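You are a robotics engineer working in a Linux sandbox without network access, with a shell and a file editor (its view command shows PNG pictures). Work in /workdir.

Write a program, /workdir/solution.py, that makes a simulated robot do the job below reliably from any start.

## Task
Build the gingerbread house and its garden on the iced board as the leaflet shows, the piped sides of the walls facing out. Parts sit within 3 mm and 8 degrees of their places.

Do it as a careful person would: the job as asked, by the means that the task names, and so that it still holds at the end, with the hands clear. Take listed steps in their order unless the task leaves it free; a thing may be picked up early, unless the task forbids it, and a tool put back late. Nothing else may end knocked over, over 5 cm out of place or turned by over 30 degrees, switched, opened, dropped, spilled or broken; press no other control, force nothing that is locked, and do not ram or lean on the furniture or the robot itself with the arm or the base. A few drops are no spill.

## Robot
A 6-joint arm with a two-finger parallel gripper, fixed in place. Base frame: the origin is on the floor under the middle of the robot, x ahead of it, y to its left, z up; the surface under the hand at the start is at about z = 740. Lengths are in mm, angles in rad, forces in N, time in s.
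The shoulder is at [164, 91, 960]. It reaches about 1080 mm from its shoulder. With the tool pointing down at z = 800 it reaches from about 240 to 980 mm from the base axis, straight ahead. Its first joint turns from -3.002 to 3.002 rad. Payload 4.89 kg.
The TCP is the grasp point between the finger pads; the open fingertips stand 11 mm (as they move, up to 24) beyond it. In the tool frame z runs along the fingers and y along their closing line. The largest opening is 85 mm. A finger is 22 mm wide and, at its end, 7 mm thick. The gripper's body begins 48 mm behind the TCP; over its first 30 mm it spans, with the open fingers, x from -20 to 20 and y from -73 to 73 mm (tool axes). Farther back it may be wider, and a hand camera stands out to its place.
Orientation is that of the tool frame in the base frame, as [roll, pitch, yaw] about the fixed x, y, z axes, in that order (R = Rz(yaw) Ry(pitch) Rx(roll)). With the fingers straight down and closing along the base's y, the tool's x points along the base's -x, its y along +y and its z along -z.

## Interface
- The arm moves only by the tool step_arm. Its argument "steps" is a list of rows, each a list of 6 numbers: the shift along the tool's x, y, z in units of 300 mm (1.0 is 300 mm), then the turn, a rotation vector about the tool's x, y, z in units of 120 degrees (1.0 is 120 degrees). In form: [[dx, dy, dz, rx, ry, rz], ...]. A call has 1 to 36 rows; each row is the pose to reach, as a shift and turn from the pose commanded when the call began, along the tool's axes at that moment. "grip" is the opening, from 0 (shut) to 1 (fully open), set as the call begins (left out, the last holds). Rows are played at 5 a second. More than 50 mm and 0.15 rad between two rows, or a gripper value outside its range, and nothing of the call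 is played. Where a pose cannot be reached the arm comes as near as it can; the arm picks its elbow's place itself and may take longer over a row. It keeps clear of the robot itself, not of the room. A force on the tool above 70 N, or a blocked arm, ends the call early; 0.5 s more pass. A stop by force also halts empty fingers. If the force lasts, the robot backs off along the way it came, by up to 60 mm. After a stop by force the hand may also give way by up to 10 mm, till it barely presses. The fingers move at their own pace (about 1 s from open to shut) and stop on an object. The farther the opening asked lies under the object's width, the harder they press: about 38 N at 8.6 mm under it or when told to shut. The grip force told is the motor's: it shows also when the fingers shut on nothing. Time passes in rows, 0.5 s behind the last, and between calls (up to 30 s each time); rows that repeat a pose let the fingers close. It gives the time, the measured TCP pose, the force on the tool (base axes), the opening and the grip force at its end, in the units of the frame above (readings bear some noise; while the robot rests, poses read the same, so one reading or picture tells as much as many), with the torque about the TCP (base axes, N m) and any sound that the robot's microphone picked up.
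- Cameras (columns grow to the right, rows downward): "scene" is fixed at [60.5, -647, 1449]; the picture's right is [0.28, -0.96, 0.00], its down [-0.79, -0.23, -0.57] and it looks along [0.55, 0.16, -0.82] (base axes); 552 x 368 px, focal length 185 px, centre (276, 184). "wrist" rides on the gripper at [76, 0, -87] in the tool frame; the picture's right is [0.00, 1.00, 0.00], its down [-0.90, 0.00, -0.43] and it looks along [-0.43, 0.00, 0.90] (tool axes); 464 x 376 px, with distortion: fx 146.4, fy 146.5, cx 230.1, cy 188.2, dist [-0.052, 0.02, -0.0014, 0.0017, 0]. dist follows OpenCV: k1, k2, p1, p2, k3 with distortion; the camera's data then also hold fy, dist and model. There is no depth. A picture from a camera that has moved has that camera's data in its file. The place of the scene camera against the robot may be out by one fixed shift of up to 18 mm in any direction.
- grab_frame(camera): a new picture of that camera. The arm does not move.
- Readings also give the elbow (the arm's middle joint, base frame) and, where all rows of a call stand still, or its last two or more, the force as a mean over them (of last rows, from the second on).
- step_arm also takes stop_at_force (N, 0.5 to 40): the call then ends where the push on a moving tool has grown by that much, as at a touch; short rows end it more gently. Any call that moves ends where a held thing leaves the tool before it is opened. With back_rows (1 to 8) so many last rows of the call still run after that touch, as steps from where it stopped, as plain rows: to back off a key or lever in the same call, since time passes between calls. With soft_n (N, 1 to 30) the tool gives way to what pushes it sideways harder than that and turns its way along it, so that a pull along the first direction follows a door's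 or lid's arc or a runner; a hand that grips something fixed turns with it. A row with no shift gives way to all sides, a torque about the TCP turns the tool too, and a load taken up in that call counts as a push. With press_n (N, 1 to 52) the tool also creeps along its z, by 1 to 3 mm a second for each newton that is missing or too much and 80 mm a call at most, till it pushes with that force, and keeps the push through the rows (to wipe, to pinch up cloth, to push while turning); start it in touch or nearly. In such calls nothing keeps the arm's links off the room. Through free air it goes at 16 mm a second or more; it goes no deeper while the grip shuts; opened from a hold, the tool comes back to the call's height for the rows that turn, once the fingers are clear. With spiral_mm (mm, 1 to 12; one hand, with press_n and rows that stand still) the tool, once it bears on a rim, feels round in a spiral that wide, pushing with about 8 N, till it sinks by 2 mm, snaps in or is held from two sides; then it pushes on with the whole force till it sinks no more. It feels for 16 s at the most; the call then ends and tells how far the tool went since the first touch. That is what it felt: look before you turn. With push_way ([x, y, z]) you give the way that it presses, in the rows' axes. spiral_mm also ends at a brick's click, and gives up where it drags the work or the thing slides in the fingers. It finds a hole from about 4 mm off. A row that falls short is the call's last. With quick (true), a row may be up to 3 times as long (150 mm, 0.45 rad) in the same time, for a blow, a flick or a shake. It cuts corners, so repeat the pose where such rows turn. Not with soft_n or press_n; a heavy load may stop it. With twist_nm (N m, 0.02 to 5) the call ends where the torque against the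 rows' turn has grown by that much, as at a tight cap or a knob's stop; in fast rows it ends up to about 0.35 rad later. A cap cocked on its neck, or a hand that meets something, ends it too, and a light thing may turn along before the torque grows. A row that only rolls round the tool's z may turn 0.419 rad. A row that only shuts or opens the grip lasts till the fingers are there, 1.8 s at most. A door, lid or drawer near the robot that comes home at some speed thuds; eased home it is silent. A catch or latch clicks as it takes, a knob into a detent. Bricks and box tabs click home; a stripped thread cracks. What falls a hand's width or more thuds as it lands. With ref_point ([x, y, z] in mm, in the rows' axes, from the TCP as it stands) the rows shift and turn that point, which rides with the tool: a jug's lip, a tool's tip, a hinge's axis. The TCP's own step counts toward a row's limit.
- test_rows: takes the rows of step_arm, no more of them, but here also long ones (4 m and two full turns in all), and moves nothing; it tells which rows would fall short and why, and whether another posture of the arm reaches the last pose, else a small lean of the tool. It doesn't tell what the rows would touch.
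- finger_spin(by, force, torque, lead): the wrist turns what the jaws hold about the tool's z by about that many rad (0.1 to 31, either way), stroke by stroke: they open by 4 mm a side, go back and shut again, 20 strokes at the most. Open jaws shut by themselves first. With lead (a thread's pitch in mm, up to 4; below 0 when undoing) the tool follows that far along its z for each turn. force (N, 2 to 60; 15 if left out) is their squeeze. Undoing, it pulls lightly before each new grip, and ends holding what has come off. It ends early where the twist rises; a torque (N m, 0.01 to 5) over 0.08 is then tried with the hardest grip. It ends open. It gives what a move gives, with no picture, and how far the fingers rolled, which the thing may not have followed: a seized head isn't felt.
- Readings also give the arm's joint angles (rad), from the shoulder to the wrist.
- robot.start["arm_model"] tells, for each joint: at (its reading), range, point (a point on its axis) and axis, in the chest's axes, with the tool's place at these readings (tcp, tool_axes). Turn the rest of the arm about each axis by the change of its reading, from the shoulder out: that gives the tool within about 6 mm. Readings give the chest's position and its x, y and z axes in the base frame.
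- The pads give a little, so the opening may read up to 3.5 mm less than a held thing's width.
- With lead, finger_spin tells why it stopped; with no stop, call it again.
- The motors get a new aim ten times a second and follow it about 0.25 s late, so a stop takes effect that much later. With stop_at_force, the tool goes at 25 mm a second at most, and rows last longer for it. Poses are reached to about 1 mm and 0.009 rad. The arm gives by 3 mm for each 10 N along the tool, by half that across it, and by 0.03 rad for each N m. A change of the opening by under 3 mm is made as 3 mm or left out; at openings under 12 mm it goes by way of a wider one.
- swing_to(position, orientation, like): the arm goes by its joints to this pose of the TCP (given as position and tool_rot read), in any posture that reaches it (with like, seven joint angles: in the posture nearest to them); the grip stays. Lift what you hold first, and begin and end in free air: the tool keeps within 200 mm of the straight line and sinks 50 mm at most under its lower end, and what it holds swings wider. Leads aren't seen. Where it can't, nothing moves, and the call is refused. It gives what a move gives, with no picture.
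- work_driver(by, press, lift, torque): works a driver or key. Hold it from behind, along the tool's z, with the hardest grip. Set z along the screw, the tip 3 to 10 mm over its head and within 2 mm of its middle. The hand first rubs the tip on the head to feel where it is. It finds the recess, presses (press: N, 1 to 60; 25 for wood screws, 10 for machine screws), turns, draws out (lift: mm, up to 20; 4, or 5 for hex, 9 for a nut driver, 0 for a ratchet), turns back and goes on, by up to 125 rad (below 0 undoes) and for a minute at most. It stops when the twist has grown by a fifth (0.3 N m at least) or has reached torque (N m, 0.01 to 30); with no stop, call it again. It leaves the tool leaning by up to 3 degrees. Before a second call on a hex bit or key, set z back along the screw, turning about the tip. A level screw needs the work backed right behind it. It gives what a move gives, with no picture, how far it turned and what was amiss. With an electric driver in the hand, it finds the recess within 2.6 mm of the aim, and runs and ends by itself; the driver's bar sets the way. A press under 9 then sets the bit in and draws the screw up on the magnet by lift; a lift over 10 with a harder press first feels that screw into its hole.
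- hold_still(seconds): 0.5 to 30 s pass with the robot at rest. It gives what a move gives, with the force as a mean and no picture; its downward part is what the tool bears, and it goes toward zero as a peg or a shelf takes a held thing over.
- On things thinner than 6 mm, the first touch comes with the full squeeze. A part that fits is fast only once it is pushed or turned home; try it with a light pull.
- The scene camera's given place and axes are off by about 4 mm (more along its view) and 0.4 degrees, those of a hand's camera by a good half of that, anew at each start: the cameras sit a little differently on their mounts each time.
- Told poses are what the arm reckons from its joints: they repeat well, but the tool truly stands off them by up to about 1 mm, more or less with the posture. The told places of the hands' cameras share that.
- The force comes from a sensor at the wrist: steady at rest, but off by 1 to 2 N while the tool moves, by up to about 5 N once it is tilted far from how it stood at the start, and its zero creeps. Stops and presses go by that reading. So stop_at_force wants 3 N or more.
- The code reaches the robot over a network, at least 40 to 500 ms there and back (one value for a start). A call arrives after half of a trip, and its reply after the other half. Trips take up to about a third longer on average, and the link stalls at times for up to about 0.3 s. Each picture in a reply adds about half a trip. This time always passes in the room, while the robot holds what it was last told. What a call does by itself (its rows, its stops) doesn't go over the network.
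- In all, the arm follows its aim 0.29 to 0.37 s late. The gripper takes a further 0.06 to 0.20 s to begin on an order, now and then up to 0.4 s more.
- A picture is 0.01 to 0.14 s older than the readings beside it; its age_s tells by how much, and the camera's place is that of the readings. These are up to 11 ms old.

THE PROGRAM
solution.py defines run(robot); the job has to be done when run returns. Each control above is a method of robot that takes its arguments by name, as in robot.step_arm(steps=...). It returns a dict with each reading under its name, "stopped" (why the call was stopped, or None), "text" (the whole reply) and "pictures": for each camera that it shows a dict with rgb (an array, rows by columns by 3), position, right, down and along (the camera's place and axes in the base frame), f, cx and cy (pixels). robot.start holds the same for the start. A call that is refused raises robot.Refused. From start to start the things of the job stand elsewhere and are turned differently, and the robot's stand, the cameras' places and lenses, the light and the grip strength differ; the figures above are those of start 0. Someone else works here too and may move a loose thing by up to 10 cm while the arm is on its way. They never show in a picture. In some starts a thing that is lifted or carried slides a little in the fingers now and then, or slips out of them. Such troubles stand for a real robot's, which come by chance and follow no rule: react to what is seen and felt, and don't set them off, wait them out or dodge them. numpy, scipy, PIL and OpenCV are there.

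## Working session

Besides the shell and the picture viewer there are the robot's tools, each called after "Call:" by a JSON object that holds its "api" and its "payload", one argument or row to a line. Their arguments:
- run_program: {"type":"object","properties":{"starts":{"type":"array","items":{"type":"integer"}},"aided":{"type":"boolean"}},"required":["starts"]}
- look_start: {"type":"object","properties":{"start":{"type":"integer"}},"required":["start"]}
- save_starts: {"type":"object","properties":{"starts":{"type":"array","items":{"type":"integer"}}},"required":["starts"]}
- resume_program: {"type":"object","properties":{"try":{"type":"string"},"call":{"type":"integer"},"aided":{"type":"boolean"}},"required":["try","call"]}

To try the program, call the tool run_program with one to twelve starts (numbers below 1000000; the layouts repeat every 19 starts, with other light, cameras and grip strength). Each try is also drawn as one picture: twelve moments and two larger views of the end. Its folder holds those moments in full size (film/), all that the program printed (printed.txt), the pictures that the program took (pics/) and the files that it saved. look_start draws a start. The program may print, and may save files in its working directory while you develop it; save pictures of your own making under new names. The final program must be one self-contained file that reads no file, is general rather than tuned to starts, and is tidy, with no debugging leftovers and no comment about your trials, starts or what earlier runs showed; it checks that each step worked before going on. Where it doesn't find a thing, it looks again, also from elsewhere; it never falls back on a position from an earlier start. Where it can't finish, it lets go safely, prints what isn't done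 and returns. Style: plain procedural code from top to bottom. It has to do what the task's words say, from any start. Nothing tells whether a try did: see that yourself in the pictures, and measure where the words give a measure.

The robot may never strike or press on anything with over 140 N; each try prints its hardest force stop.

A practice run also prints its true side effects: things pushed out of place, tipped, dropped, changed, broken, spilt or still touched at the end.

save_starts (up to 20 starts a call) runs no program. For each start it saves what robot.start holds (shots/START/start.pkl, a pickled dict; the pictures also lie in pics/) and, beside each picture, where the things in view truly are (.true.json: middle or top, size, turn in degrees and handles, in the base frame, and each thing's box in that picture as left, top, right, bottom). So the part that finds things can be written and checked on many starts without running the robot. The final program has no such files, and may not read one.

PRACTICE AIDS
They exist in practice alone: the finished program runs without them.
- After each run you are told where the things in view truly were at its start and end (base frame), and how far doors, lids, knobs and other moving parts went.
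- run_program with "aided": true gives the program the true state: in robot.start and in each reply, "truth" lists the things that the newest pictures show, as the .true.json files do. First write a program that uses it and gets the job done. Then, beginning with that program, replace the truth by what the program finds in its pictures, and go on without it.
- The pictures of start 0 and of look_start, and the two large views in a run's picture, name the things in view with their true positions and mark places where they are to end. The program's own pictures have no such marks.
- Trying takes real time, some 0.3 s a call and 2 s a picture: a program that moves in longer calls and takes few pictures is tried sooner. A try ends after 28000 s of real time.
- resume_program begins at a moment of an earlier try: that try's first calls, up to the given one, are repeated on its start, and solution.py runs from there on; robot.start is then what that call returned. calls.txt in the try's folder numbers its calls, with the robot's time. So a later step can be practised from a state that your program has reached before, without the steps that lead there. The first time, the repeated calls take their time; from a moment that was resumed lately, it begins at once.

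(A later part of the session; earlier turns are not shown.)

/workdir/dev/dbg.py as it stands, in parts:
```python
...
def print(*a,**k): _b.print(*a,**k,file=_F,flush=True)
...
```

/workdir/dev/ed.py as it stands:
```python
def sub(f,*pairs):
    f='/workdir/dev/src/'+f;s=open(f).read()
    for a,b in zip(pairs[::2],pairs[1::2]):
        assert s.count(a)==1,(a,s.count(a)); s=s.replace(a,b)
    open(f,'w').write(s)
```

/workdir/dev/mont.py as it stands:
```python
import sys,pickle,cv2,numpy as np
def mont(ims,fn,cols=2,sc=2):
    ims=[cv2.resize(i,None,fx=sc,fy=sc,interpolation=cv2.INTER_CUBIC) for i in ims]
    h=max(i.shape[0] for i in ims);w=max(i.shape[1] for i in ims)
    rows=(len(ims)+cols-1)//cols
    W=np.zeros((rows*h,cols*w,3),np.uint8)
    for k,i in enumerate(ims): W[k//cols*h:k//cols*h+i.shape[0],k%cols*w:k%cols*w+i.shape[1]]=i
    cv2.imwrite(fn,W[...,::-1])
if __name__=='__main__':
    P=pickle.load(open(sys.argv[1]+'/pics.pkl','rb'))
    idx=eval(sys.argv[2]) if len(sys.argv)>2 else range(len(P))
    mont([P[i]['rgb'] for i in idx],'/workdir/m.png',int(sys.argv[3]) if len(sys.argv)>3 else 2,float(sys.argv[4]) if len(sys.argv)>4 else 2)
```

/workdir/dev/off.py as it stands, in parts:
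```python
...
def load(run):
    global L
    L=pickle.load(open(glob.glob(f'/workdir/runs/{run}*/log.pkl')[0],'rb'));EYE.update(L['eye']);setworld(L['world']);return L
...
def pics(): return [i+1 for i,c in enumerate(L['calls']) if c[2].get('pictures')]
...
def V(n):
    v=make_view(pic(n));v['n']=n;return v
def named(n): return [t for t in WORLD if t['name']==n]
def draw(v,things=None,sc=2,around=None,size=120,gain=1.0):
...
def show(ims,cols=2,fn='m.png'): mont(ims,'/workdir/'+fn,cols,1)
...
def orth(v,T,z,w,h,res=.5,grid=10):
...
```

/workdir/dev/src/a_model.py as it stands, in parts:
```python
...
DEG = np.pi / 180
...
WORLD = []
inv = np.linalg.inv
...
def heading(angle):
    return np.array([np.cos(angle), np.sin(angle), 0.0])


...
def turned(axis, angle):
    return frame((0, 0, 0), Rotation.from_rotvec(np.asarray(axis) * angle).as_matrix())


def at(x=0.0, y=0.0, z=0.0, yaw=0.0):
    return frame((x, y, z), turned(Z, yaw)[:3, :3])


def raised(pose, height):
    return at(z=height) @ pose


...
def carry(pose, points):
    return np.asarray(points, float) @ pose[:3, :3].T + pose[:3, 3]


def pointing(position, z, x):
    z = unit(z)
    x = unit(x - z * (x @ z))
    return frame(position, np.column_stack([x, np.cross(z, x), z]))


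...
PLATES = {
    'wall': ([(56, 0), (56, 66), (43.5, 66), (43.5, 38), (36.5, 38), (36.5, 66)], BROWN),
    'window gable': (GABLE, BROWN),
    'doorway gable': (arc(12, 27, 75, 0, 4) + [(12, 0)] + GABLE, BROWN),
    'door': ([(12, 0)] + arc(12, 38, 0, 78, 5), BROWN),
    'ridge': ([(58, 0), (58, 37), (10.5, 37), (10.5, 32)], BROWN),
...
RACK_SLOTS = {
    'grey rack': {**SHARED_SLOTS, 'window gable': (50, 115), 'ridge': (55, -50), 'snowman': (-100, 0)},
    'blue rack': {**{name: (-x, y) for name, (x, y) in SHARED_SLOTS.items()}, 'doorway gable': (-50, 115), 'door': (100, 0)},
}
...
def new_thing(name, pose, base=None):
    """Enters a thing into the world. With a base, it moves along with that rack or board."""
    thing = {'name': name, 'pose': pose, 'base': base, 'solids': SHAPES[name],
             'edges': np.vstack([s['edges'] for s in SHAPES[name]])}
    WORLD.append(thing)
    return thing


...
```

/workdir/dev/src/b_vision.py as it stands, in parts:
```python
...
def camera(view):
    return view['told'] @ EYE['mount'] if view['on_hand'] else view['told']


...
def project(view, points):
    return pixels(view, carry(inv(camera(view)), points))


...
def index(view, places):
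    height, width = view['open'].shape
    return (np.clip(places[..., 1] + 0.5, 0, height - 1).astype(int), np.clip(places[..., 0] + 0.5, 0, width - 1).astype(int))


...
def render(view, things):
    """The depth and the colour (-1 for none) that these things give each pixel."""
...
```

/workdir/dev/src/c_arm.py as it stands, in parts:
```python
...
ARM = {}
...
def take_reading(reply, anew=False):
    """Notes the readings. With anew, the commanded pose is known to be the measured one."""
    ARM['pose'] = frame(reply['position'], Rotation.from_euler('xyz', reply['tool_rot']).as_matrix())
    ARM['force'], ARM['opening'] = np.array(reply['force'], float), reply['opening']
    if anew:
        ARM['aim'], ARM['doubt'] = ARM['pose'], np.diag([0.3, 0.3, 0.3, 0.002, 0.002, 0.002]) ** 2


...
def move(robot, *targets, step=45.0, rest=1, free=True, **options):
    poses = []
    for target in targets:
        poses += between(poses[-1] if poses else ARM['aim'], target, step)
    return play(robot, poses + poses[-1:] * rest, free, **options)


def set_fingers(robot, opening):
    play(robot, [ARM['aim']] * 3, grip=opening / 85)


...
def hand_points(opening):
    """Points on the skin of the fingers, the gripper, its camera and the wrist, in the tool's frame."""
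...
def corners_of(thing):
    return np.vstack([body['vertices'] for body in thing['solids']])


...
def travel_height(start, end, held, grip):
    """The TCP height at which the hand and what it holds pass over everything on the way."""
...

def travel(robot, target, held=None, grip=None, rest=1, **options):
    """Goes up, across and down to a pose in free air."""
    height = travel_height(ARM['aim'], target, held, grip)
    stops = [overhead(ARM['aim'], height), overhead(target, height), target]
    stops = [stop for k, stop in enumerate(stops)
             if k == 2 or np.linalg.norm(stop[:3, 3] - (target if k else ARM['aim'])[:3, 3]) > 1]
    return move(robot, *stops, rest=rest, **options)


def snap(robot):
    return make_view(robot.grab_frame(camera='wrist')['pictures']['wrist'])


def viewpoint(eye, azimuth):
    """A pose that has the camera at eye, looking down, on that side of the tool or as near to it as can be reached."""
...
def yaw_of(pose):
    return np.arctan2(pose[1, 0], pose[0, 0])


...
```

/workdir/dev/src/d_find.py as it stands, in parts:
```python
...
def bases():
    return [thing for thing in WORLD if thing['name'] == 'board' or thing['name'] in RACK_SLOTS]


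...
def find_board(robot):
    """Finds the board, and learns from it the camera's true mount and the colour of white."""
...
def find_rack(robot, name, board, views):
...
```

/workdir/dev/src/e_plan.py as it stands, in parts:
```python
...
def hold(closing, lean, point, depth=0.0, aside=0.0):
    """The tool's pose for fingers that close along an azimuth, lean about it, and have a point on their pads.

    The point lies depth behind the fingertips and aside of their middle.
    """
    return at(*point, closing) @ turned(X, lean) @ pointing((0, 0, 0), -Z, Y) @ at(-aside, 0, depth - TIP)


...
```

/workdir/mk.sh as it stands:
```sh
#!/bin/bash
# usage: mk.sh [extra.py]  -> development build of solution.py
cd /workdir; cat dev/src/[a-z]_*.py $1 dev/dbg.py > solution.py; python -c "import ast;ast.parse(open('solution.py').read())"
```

View /workdir/runs/016_start12/film.png

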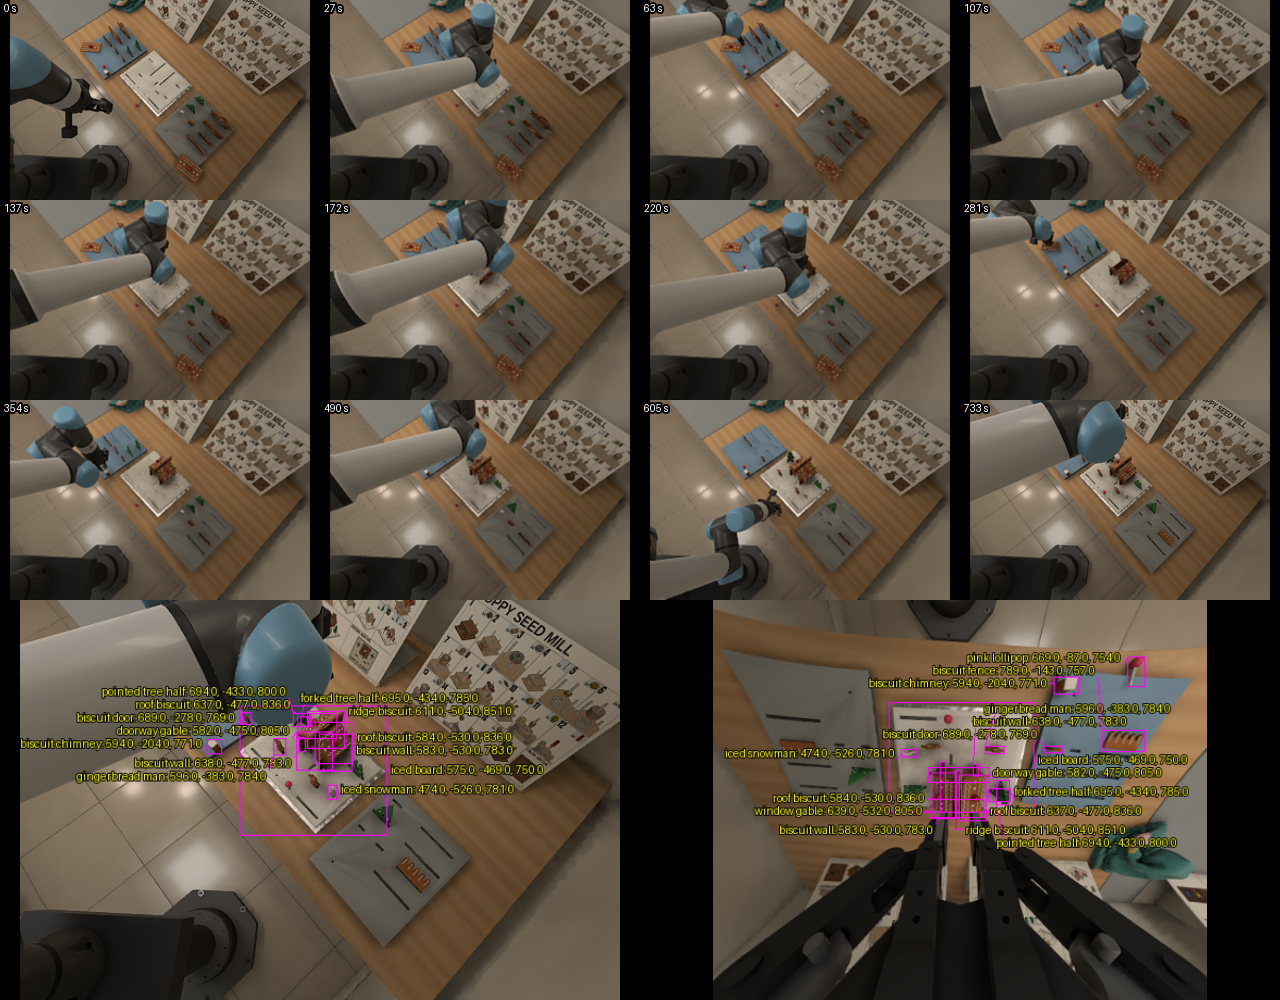

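```bash
cd /workdir
python - <<'E'
import sys;sys.path.insert(0,'dev')
from ed import sub
sub('c_arm.py','def travel(robot, target, held=None, grip=None, rest=1, **options):','def travel(robot, target, held=None, seat=None, rest=1, **options):','height = travel_height(ARM[\'aim\'], target, held, grip)','height = travel_height(ARM[\'aim\'], target, held, seat)')
E
cat > dev/x2.py <<'E'
def run(robot):
    take_reading(robot.start, anew=True)
    A=at(57.6,-515.4,754,-124.4*DEG);B=at(584.6,-38.1,754,-3.2*DEG)
    for T in (A,B): new_thing('roof',T)
    new_thing('wall',at(300,-300,800))
    def rep(s): 
        r=robot.hold_still(seconds=0.5); print(s,r['opening'],r['finger_force'],r['force'])
    # roof A: light grip on the gumdrop
    tool=A@hold(0,0,(0,0,7.5))
    travel(robot,raised(tool,120),grip=30/85); move(robot,raised(tool,30));move(robot,tool,step=10)
    for o in (21,17.5):
        set_fingers(robot,o);rep('A %g'%o)
    move(robot,raised(tool,40),step=10);rep('A up');snap(robot)
    move(robot,raised(tool,0.3),step=10);rep('A down');set_fingers(robot,30);move(robot,raised(tool,120))
    # roof B: edge grip
    tool=B@hold(90*DEG,0,(0,0,1))
    tool=raised(tool,-(24-hand_points(66)[:,2].max()))
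    travel(robot,raised(tool,120),grip=76/85); move(robot,raised(tool,30));move(robot,tool,step=10,stop_at_force=6);rep('B at')
    set_fingers(robot,0);rep('B')
    move(robot,raised(tool,40),step=10);rep('B up');snap(robot)
    move(robot,raised(tool,0.3),step=10);rep('B down');set_fingers(robot,76);move(robot,raised(tool,120))
    snap(robot)
E
./mk.sh dev/x2.py
```

```text
(no output)
```

Call:
{"api": "run_program", "payload": {
  "starts": [8]
}}

```text
start 8: the program ran to its end; ended at 49 s after 28 calls; force stops 0; side effects: none; picture: runs/017_start8/film.png
truly, at the start (base frame, mm): iced board middle [439.0, -403.0, 750.0], turned -138.0 degrees; biscuit door middle [566.0, -186.0, 769.0], turned -142.0 degrees; ridge biscuit middle [80.0, -594.0, 762.0], turned -137.0 degrees; biscuit chimney middle [683.0, -308.0, 751.0], turned -64.0 degrees; iced snowman middle [227.0, -525.0, 775.0], turned -137.0 degrees; biscuit wall middle [722.0, -133.0, 777.0], turned -142.0 degrees; doorway gable middle [755.0, -183.0, 789.0], turned -142.0 degrees; roof biscuit middle [585.0, -38.0, 764.0], turned 176.0 degrees; forked tree half middle [649.0, -267.0, 779.0], turned -142.0 degrees; pointed tree half middle [612.0, -219.0, 784.0], turned -142.0 degrees; gingerbread man middle [617.0, -145.0, 778.0], turned -142.0 degrees; biscuit fence middle [695.0, -83.0, 763.0], turned -142.0 degrees; pink lollipop middle [510.0, -90.0, 769.0], turned -142.0 degrees; biscuit wall middle [151.0, -671.0, 777.0], turned -137.0 degrees; window gable middle [195.0, -711.0, 789.0], turned -137.0 degrees; roof biscuit middle [57.0, -516.0, 764.0], turned 55.0 degrees
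truly, at the end (base frame, mm): iced board middle [439.0, -403.0, 750.0], turned -138.0 degrees; biscuit door middle [566.0, -186.0, 769.0], turned -142.0 degrees; ridge biscuit middle [80.0, -594.0, 762.0], turned -137.0 degrees; biscuit chimney middle [683.0, -308.0, 751.0], turned -64.0 degrees; iced snowman middle [227.0, -525.0, 775.0], turned -137.0 degrees; biscuit wall middle [722.0, -133.0, 777.0], turned -142.0 degrees; doorway gable middle [755.0, -183.0, 789.0], turned -142.0 degrees; roof biscuit middle [585.0, -38.0, 764.0], turned 177.0 degrees; forked tree half middle [649.0, -267.0, 779.0], turned -142.0 degrees; pointed tree half middle [612.0, -219.0, 784.0], turned -142.0 degrees; gingerbread man middle [617.0, -145.0, 778.0], turned -142.0 degrees; biscuit fence middle [695.0, -83.0, 763.0], turned -142.0 degrees; pink lollipop middle [510.0, -90.0, 769.0], turned -142.0 degrees; biscuit wall middle [151.0, -671.0, 777.0], turned -137.0 degrees; window gable middle [195.0, -711.0, 789.0], turned -137.0 degrees; roof biscuit middle [58.0, -515.0, 764.0], turned 55.0 degrees
B at 75.6 0.1 [0.5, -0.6, 0.0]
B 64.0 25.5 [0.1, -0.5, 2.9]
B up 63.6 24.8 [0.2, -0.1, -0.5]
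B down 63.6 24.8 [-0.3, 0.4, 2.1]
calls 28 real 37 cpu 1
```

```bash
cd /workdir; cat runs/017_start8/log.txt; cat > t1.py <<'E'
exec(open('dev/off.py').read()); load('016_start8')
ims=[draw(V(n),[],sc=2,gain=1.3)[200:620,250:690] for n in (117,123,128,143)]
load('017_start8');print(pics())
ims+=[draw(V(n),[],sc=2,gain=1.3)[200:620,250:690] for n in pics()[:2]]
show(ims,3)
E
python t1.py
```

```text
A 21 21.6 0.1 [0.5, -0.8, -0.1]
A 17.5 17.6 0.5 [0.5, -0.7, 0.0]
A up 17.6 1.0 [-0.2, 0.8, -0.5]
A down 17.6 0.8 [0.5, 0.4, -0.5]
B at 75.6 0.1 [0.5, -0.6, 0.0]
B 64.0 25.5 [0.1, -0.5, 2.9]
B up 63.6 24.8 [0.2, -0.1, -0.5]
B down 63.6 24.8 [-0.3, 0.4, 2.1]
[10, 23, 28]
```

View /workdir/m.png

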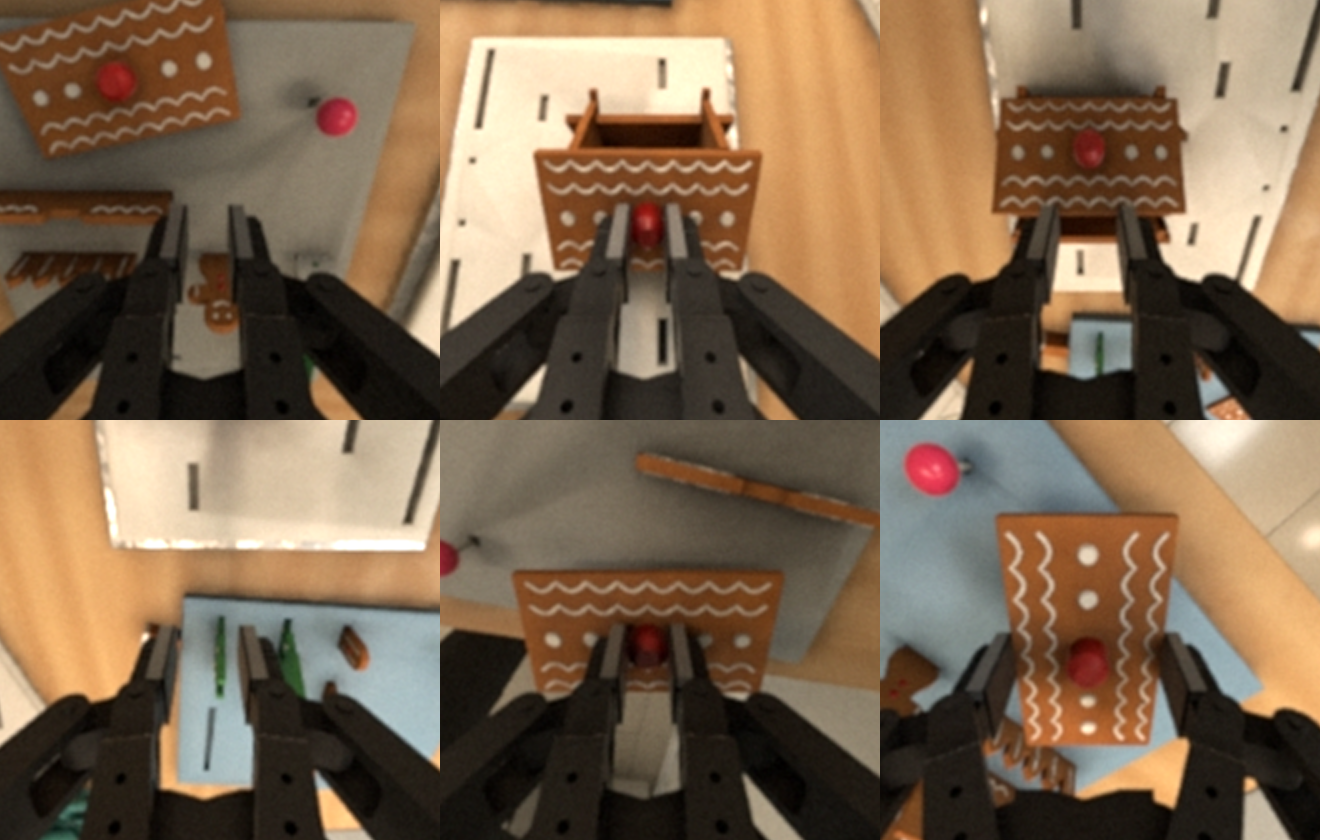

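```bash
cd /workdir; cat > t1.py <<'E'
exec(open('dev/off.py').read())
import re
ims=[]
for run in ('016_start8','016_start12'):
  load(run);seen=set()
  for l in open(f'runs/{run}/log.txt'):
    m=re.match(r'held (\D+) (\d+) ([\d.]+) (.*)',l)
    if not m or (m[1] in seen and m[1]!='wall') or m[1] in('roof','doorway gable') or float(m[3])<1: continue
    seen.add(m[1]);n=int(m[2]);g=np.array(eval(m[4]));r=L['calls'][n-2][2];take_reading(r)
    WORLD[:]=[];t=new_thing(m[1],ARM['pose']@g);v=V(n)
    im=draw(v,[],sc=3,gain=1.4)
    e=t['edges'];u=project(v,carry(t['pose'],corners_of(t)))
    for q in (u+.5)*3-.5: cv2.circle(im,tuple(np.round(q*16).astype(int)),14,(0,255,255),-1,cv2.LINE_AA,4)
    cx=int(v['lens'][0,2]*3);ims.append(im[300:900,cx-60:cx+60])
show(ims,11)
E
python t1.py
```

```text
(no output)
```

View /workdir/m.png

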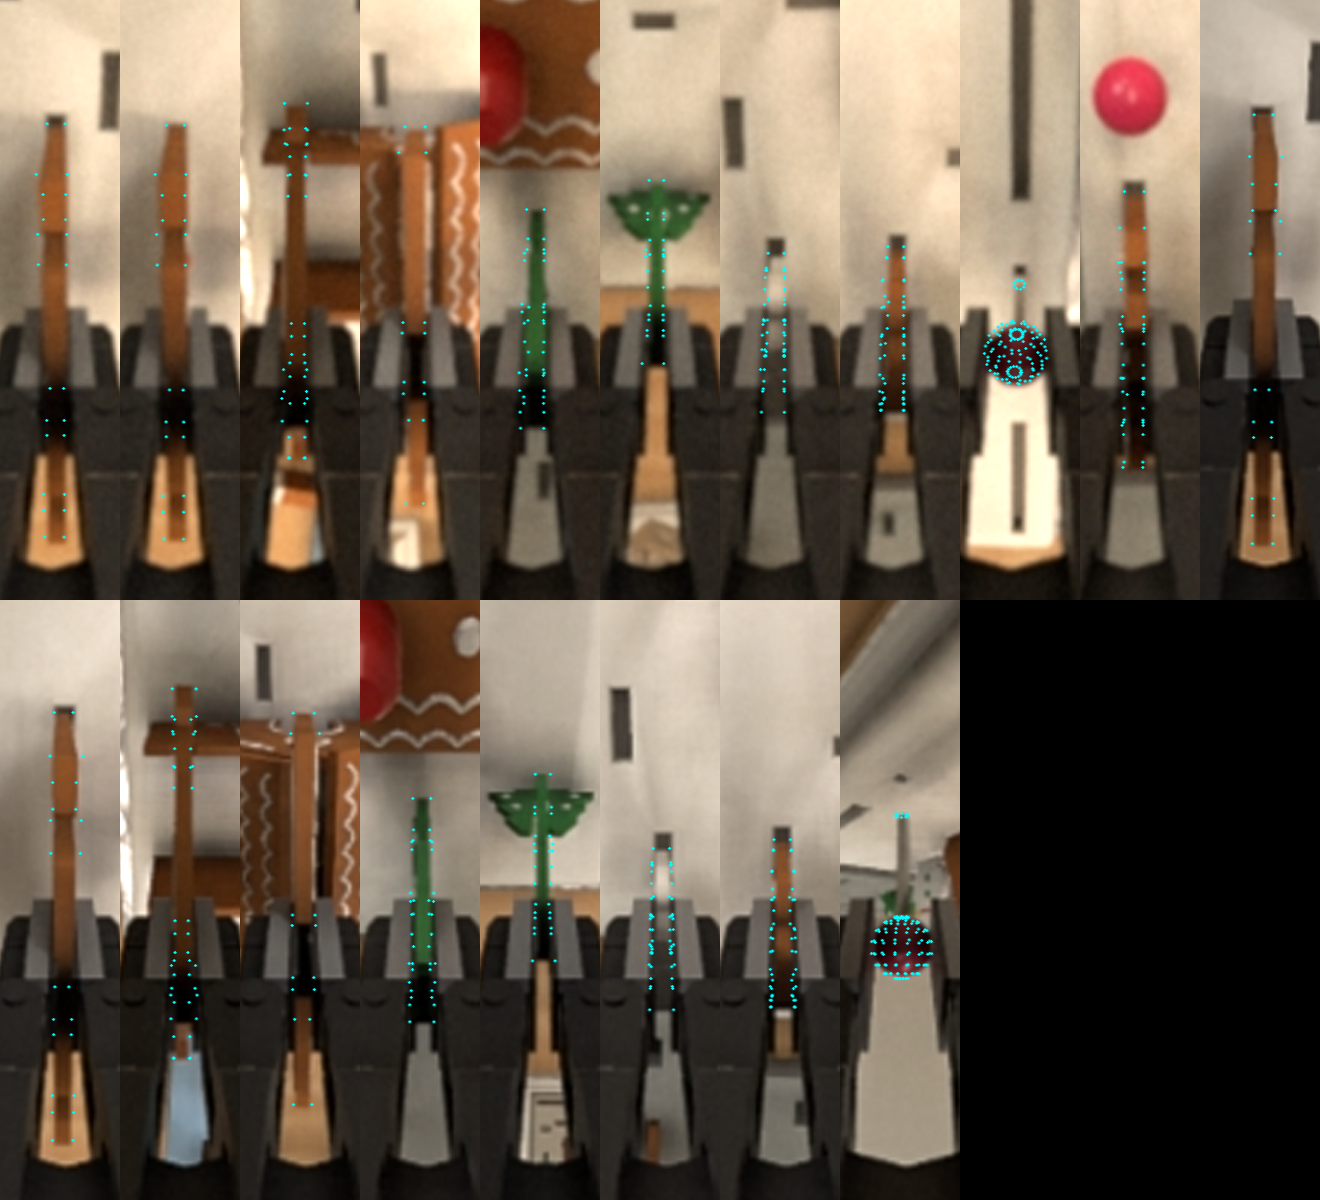

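```bash
cd /workdir; cat > dev/x2.py <<'E'
def run(robot):
    take_reading(robot.start, anew=True)
    board, views = find_board(robot)
    for name in RACK_SLOTS:
        rack=find_rack(robot, name, board, views)
    for rack in bases()[1:]:
      for x in (-70,60):
        for y,s in ((-100,-1),(-20,-1),(30,-1),(200,1),(110,1)):
            eye=carry(rack['pose'],(x,y,175))
            pose=viewpoint(eye,yaw_of(rack['pose'])+s*np.pi/2)
            travel(robot,pose,rest=2,grip=1);snap(robot)
    # fingertip length at several openings
    rack=bases()[1]
    spot=carry(board['pose'],(0,-55,20))
    for o in (85,70,60,45,30,18,12):
        T=pointing(spot+Z*30,-Z,heading(yaw_of(board['pose'])+np.pi/2))
        travel(robot,T,grip=o/85,rest=3);f0=ARM['force']
        move(robot,raised(T,-22),step=1,stop_at_force=5,free=False)
        r=robot.hold_still(seconds=0.6);take_reading(r,anew=True)
        print('tip',o,r['opening'],round(r['position'][2]-760,2),np.array(r['force'])-f0,'model',hand_points(o)[:,2].max())
E
./mk.sh dev/x2.py
```

```text
(no output)
```

Call:
{"api": "run_program", "payload": {
  "starts": [18]
}}

```text
start 18: the program ran to its end; ended at 177 s after 85 calls; force stops 0; side effects: gh base is still touched; picture: runs/018_start18/film.png
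truly, at the start (base frame, mm): iced board middle [532.0, -368.0, 750.0], turned -135.0 degrees; biscuit door middle [685.0, -168.0, 769.0], turned -131.0 degrees; ridge biscuit middle [214.0, -561.0, 762.0], turned -135.0 degrees; biscuit chimney middle [645.0, -157.0, 771.0], turned 96.0 degrees; iced snowman middle [359.0, -487.0, 775.0], turned -135.0 degrees; biscuit wall middle [828.0, -88.0, 777.0], turned -131.0 degrees; doorway gable middle [870.0, -131.0, 789.0], turned -131.0 degrees; roof biscuit middle [673.0, -10.0, 764.0], turned 33.0 degrees; forked tree half middle [781.0, -233.0, 779.0], turned -131.0 degrees; pointed tree half middle [736.0, -193.0, 784.0], turned -131.0 degrees; gingerbread man middle [727.0, -119.0, 778.0], turned -131.0 degrees; biscuit fence middle [793.0, -44.0, 763.0], turned -131.0 degrees; pink lollipop middle [558.0, -80.0, 754.0], turned 179.0 degrees; biscuit wall middle [288.0, -635.0, 777.0], turned -135.0 degrees; window gable middle [334.0, -674.0, 789.0], turned -135.0 degrees; roof biscuit middle [114.0, -541.0, 764.0], turned -102.0 degrees
truly, at the end (base frame, mm): iced board middle [532.0, -368.0, 750.0], turned -135.0 degrees; ridge biscuit middle [214.0, -561.0, 762.0], turned -135.0 degrees; biscuit chimney middle [645.0, -157.0, 771.0], turned 96.0 degrees; iced snowman middle [359.0, -487.0, 775.0], turned -135.0 degrees; roof biscuit middle [673.0, -10.0, 764.0], turned 33.0 degrees; forked tree half middle [781.0, -233.0, 779.0], turned -131.0 degrees; pink lollipop middle [558.0, -80.0, 754.0], turned 179.0 degrees; biscuit wall middle [288.0, -635.0, 777.0], turned -135.0 degrees; window gable middle [334.0, -674.0, 789.0], turned -135.0 degrees; roof biscuit middle [114.0, -541.0, 764.0], turned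 -102.0 degrees; forked tree half middle [430.0, -579.0, 779.0], turned -135.0 degrees; pointed tree half middle [387.0, -536.0, 784.0], turned -135.0 degrees; gingerbread man middle [313.0, -533.0, 778.0], turned -135.0 degrees; biscuit fence middle [242.0, -603.0, 763.0], turned -135.0 degrees; pink lollipop middle [271.0, -419.0, 769.0], turned -135.0 degrees; grey biscuit rack middle [288.0, -557.0, 747.0], turned -135.0 degrees
tip 12 11.7 24.4 [-1.3  0.2  0.5] model 23.99075444722007
calls 85 real 162 cpu 14
```

```bash
cd /workdir; grep "^tip" runs/018_start18/log.txt; cat > t1.py <<'E'
exec(open('dev/off.py').read()); load('018_start18')
vs=[V(n) for n in pics()[-20:]]
ims=[]
for name in PLATES:
  t=named(name)[0]; c=corners_of(t); h=c[:,2].max(); w=c[:,0].max()
  for s in (-1,1):
    best=None
    for t in named(name):
      for v in vs:
        e=carry(inv(t['pose']),camera(v)[:3,3]);d=e-(0,0,h/2)
        if e[1]*s<0: continue
        g=np.array([(x,3*s,z) for x in np.linspace(-w*.7,w*.7,5) for z in np.linspace(14,h*.8,5)]);p=carry(t['pose'],g)
        if 'D' not in v: v['D']=render(v,WORLD)[0]
        ix=index(v,project(v,p));vis=(v['open'][ix]&(v['D'][ix]>carry(inv(camera(v)),p)[:,2]-8)).mean()
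        sc=vis**3*abs(d[1])/np.linalg.norm(d)**2
        if not best or sc>best[0]: best=(sc,v,t)
    _,v,t=best
    T=t['pose']@at(0,0,45)@turned(X,np.pi/2)
    im=orth(v,T,-3*s,140,100,res=.5,grid=0).copy()
    half=np.array(PLATES[name][0]);
    for x,z in half: cv2.circle(im,(int(140+2*x),int(100-2*(z-45))),1,(0,255,255),-1)
    cv2.putText(im,name+(' front' if s<0 else ' back'),(3,14),0,.45,(255,255,0),1)
    ims.append(im)
show(ims,4)
E
python t1.py
```

```text
tip 85 85.1 10.9 [-0.1 -0.6  0.3] model 9.951919548872764
tip 70 70.8 16.1 [-0.5 -0.2  0.9] model 15.475556231240173
tip 60 60.7 18.9 [-0.3  0.8  0.9] model 18.228246552383432
tip 45 44.9 21.9 [ 0.7 -0.2  1.7] model 21.245711860380137
tip 30 30.4 23.5 [1.1 0.3 0.8] model 23.11333369786668
tip 18 17.6 24.3 [-0.1 -0.3  0.7] model 23.857877690697272
tip 12 11.7 24.4 [-1.3  0.2  0.5] model 23.99075444722007
```

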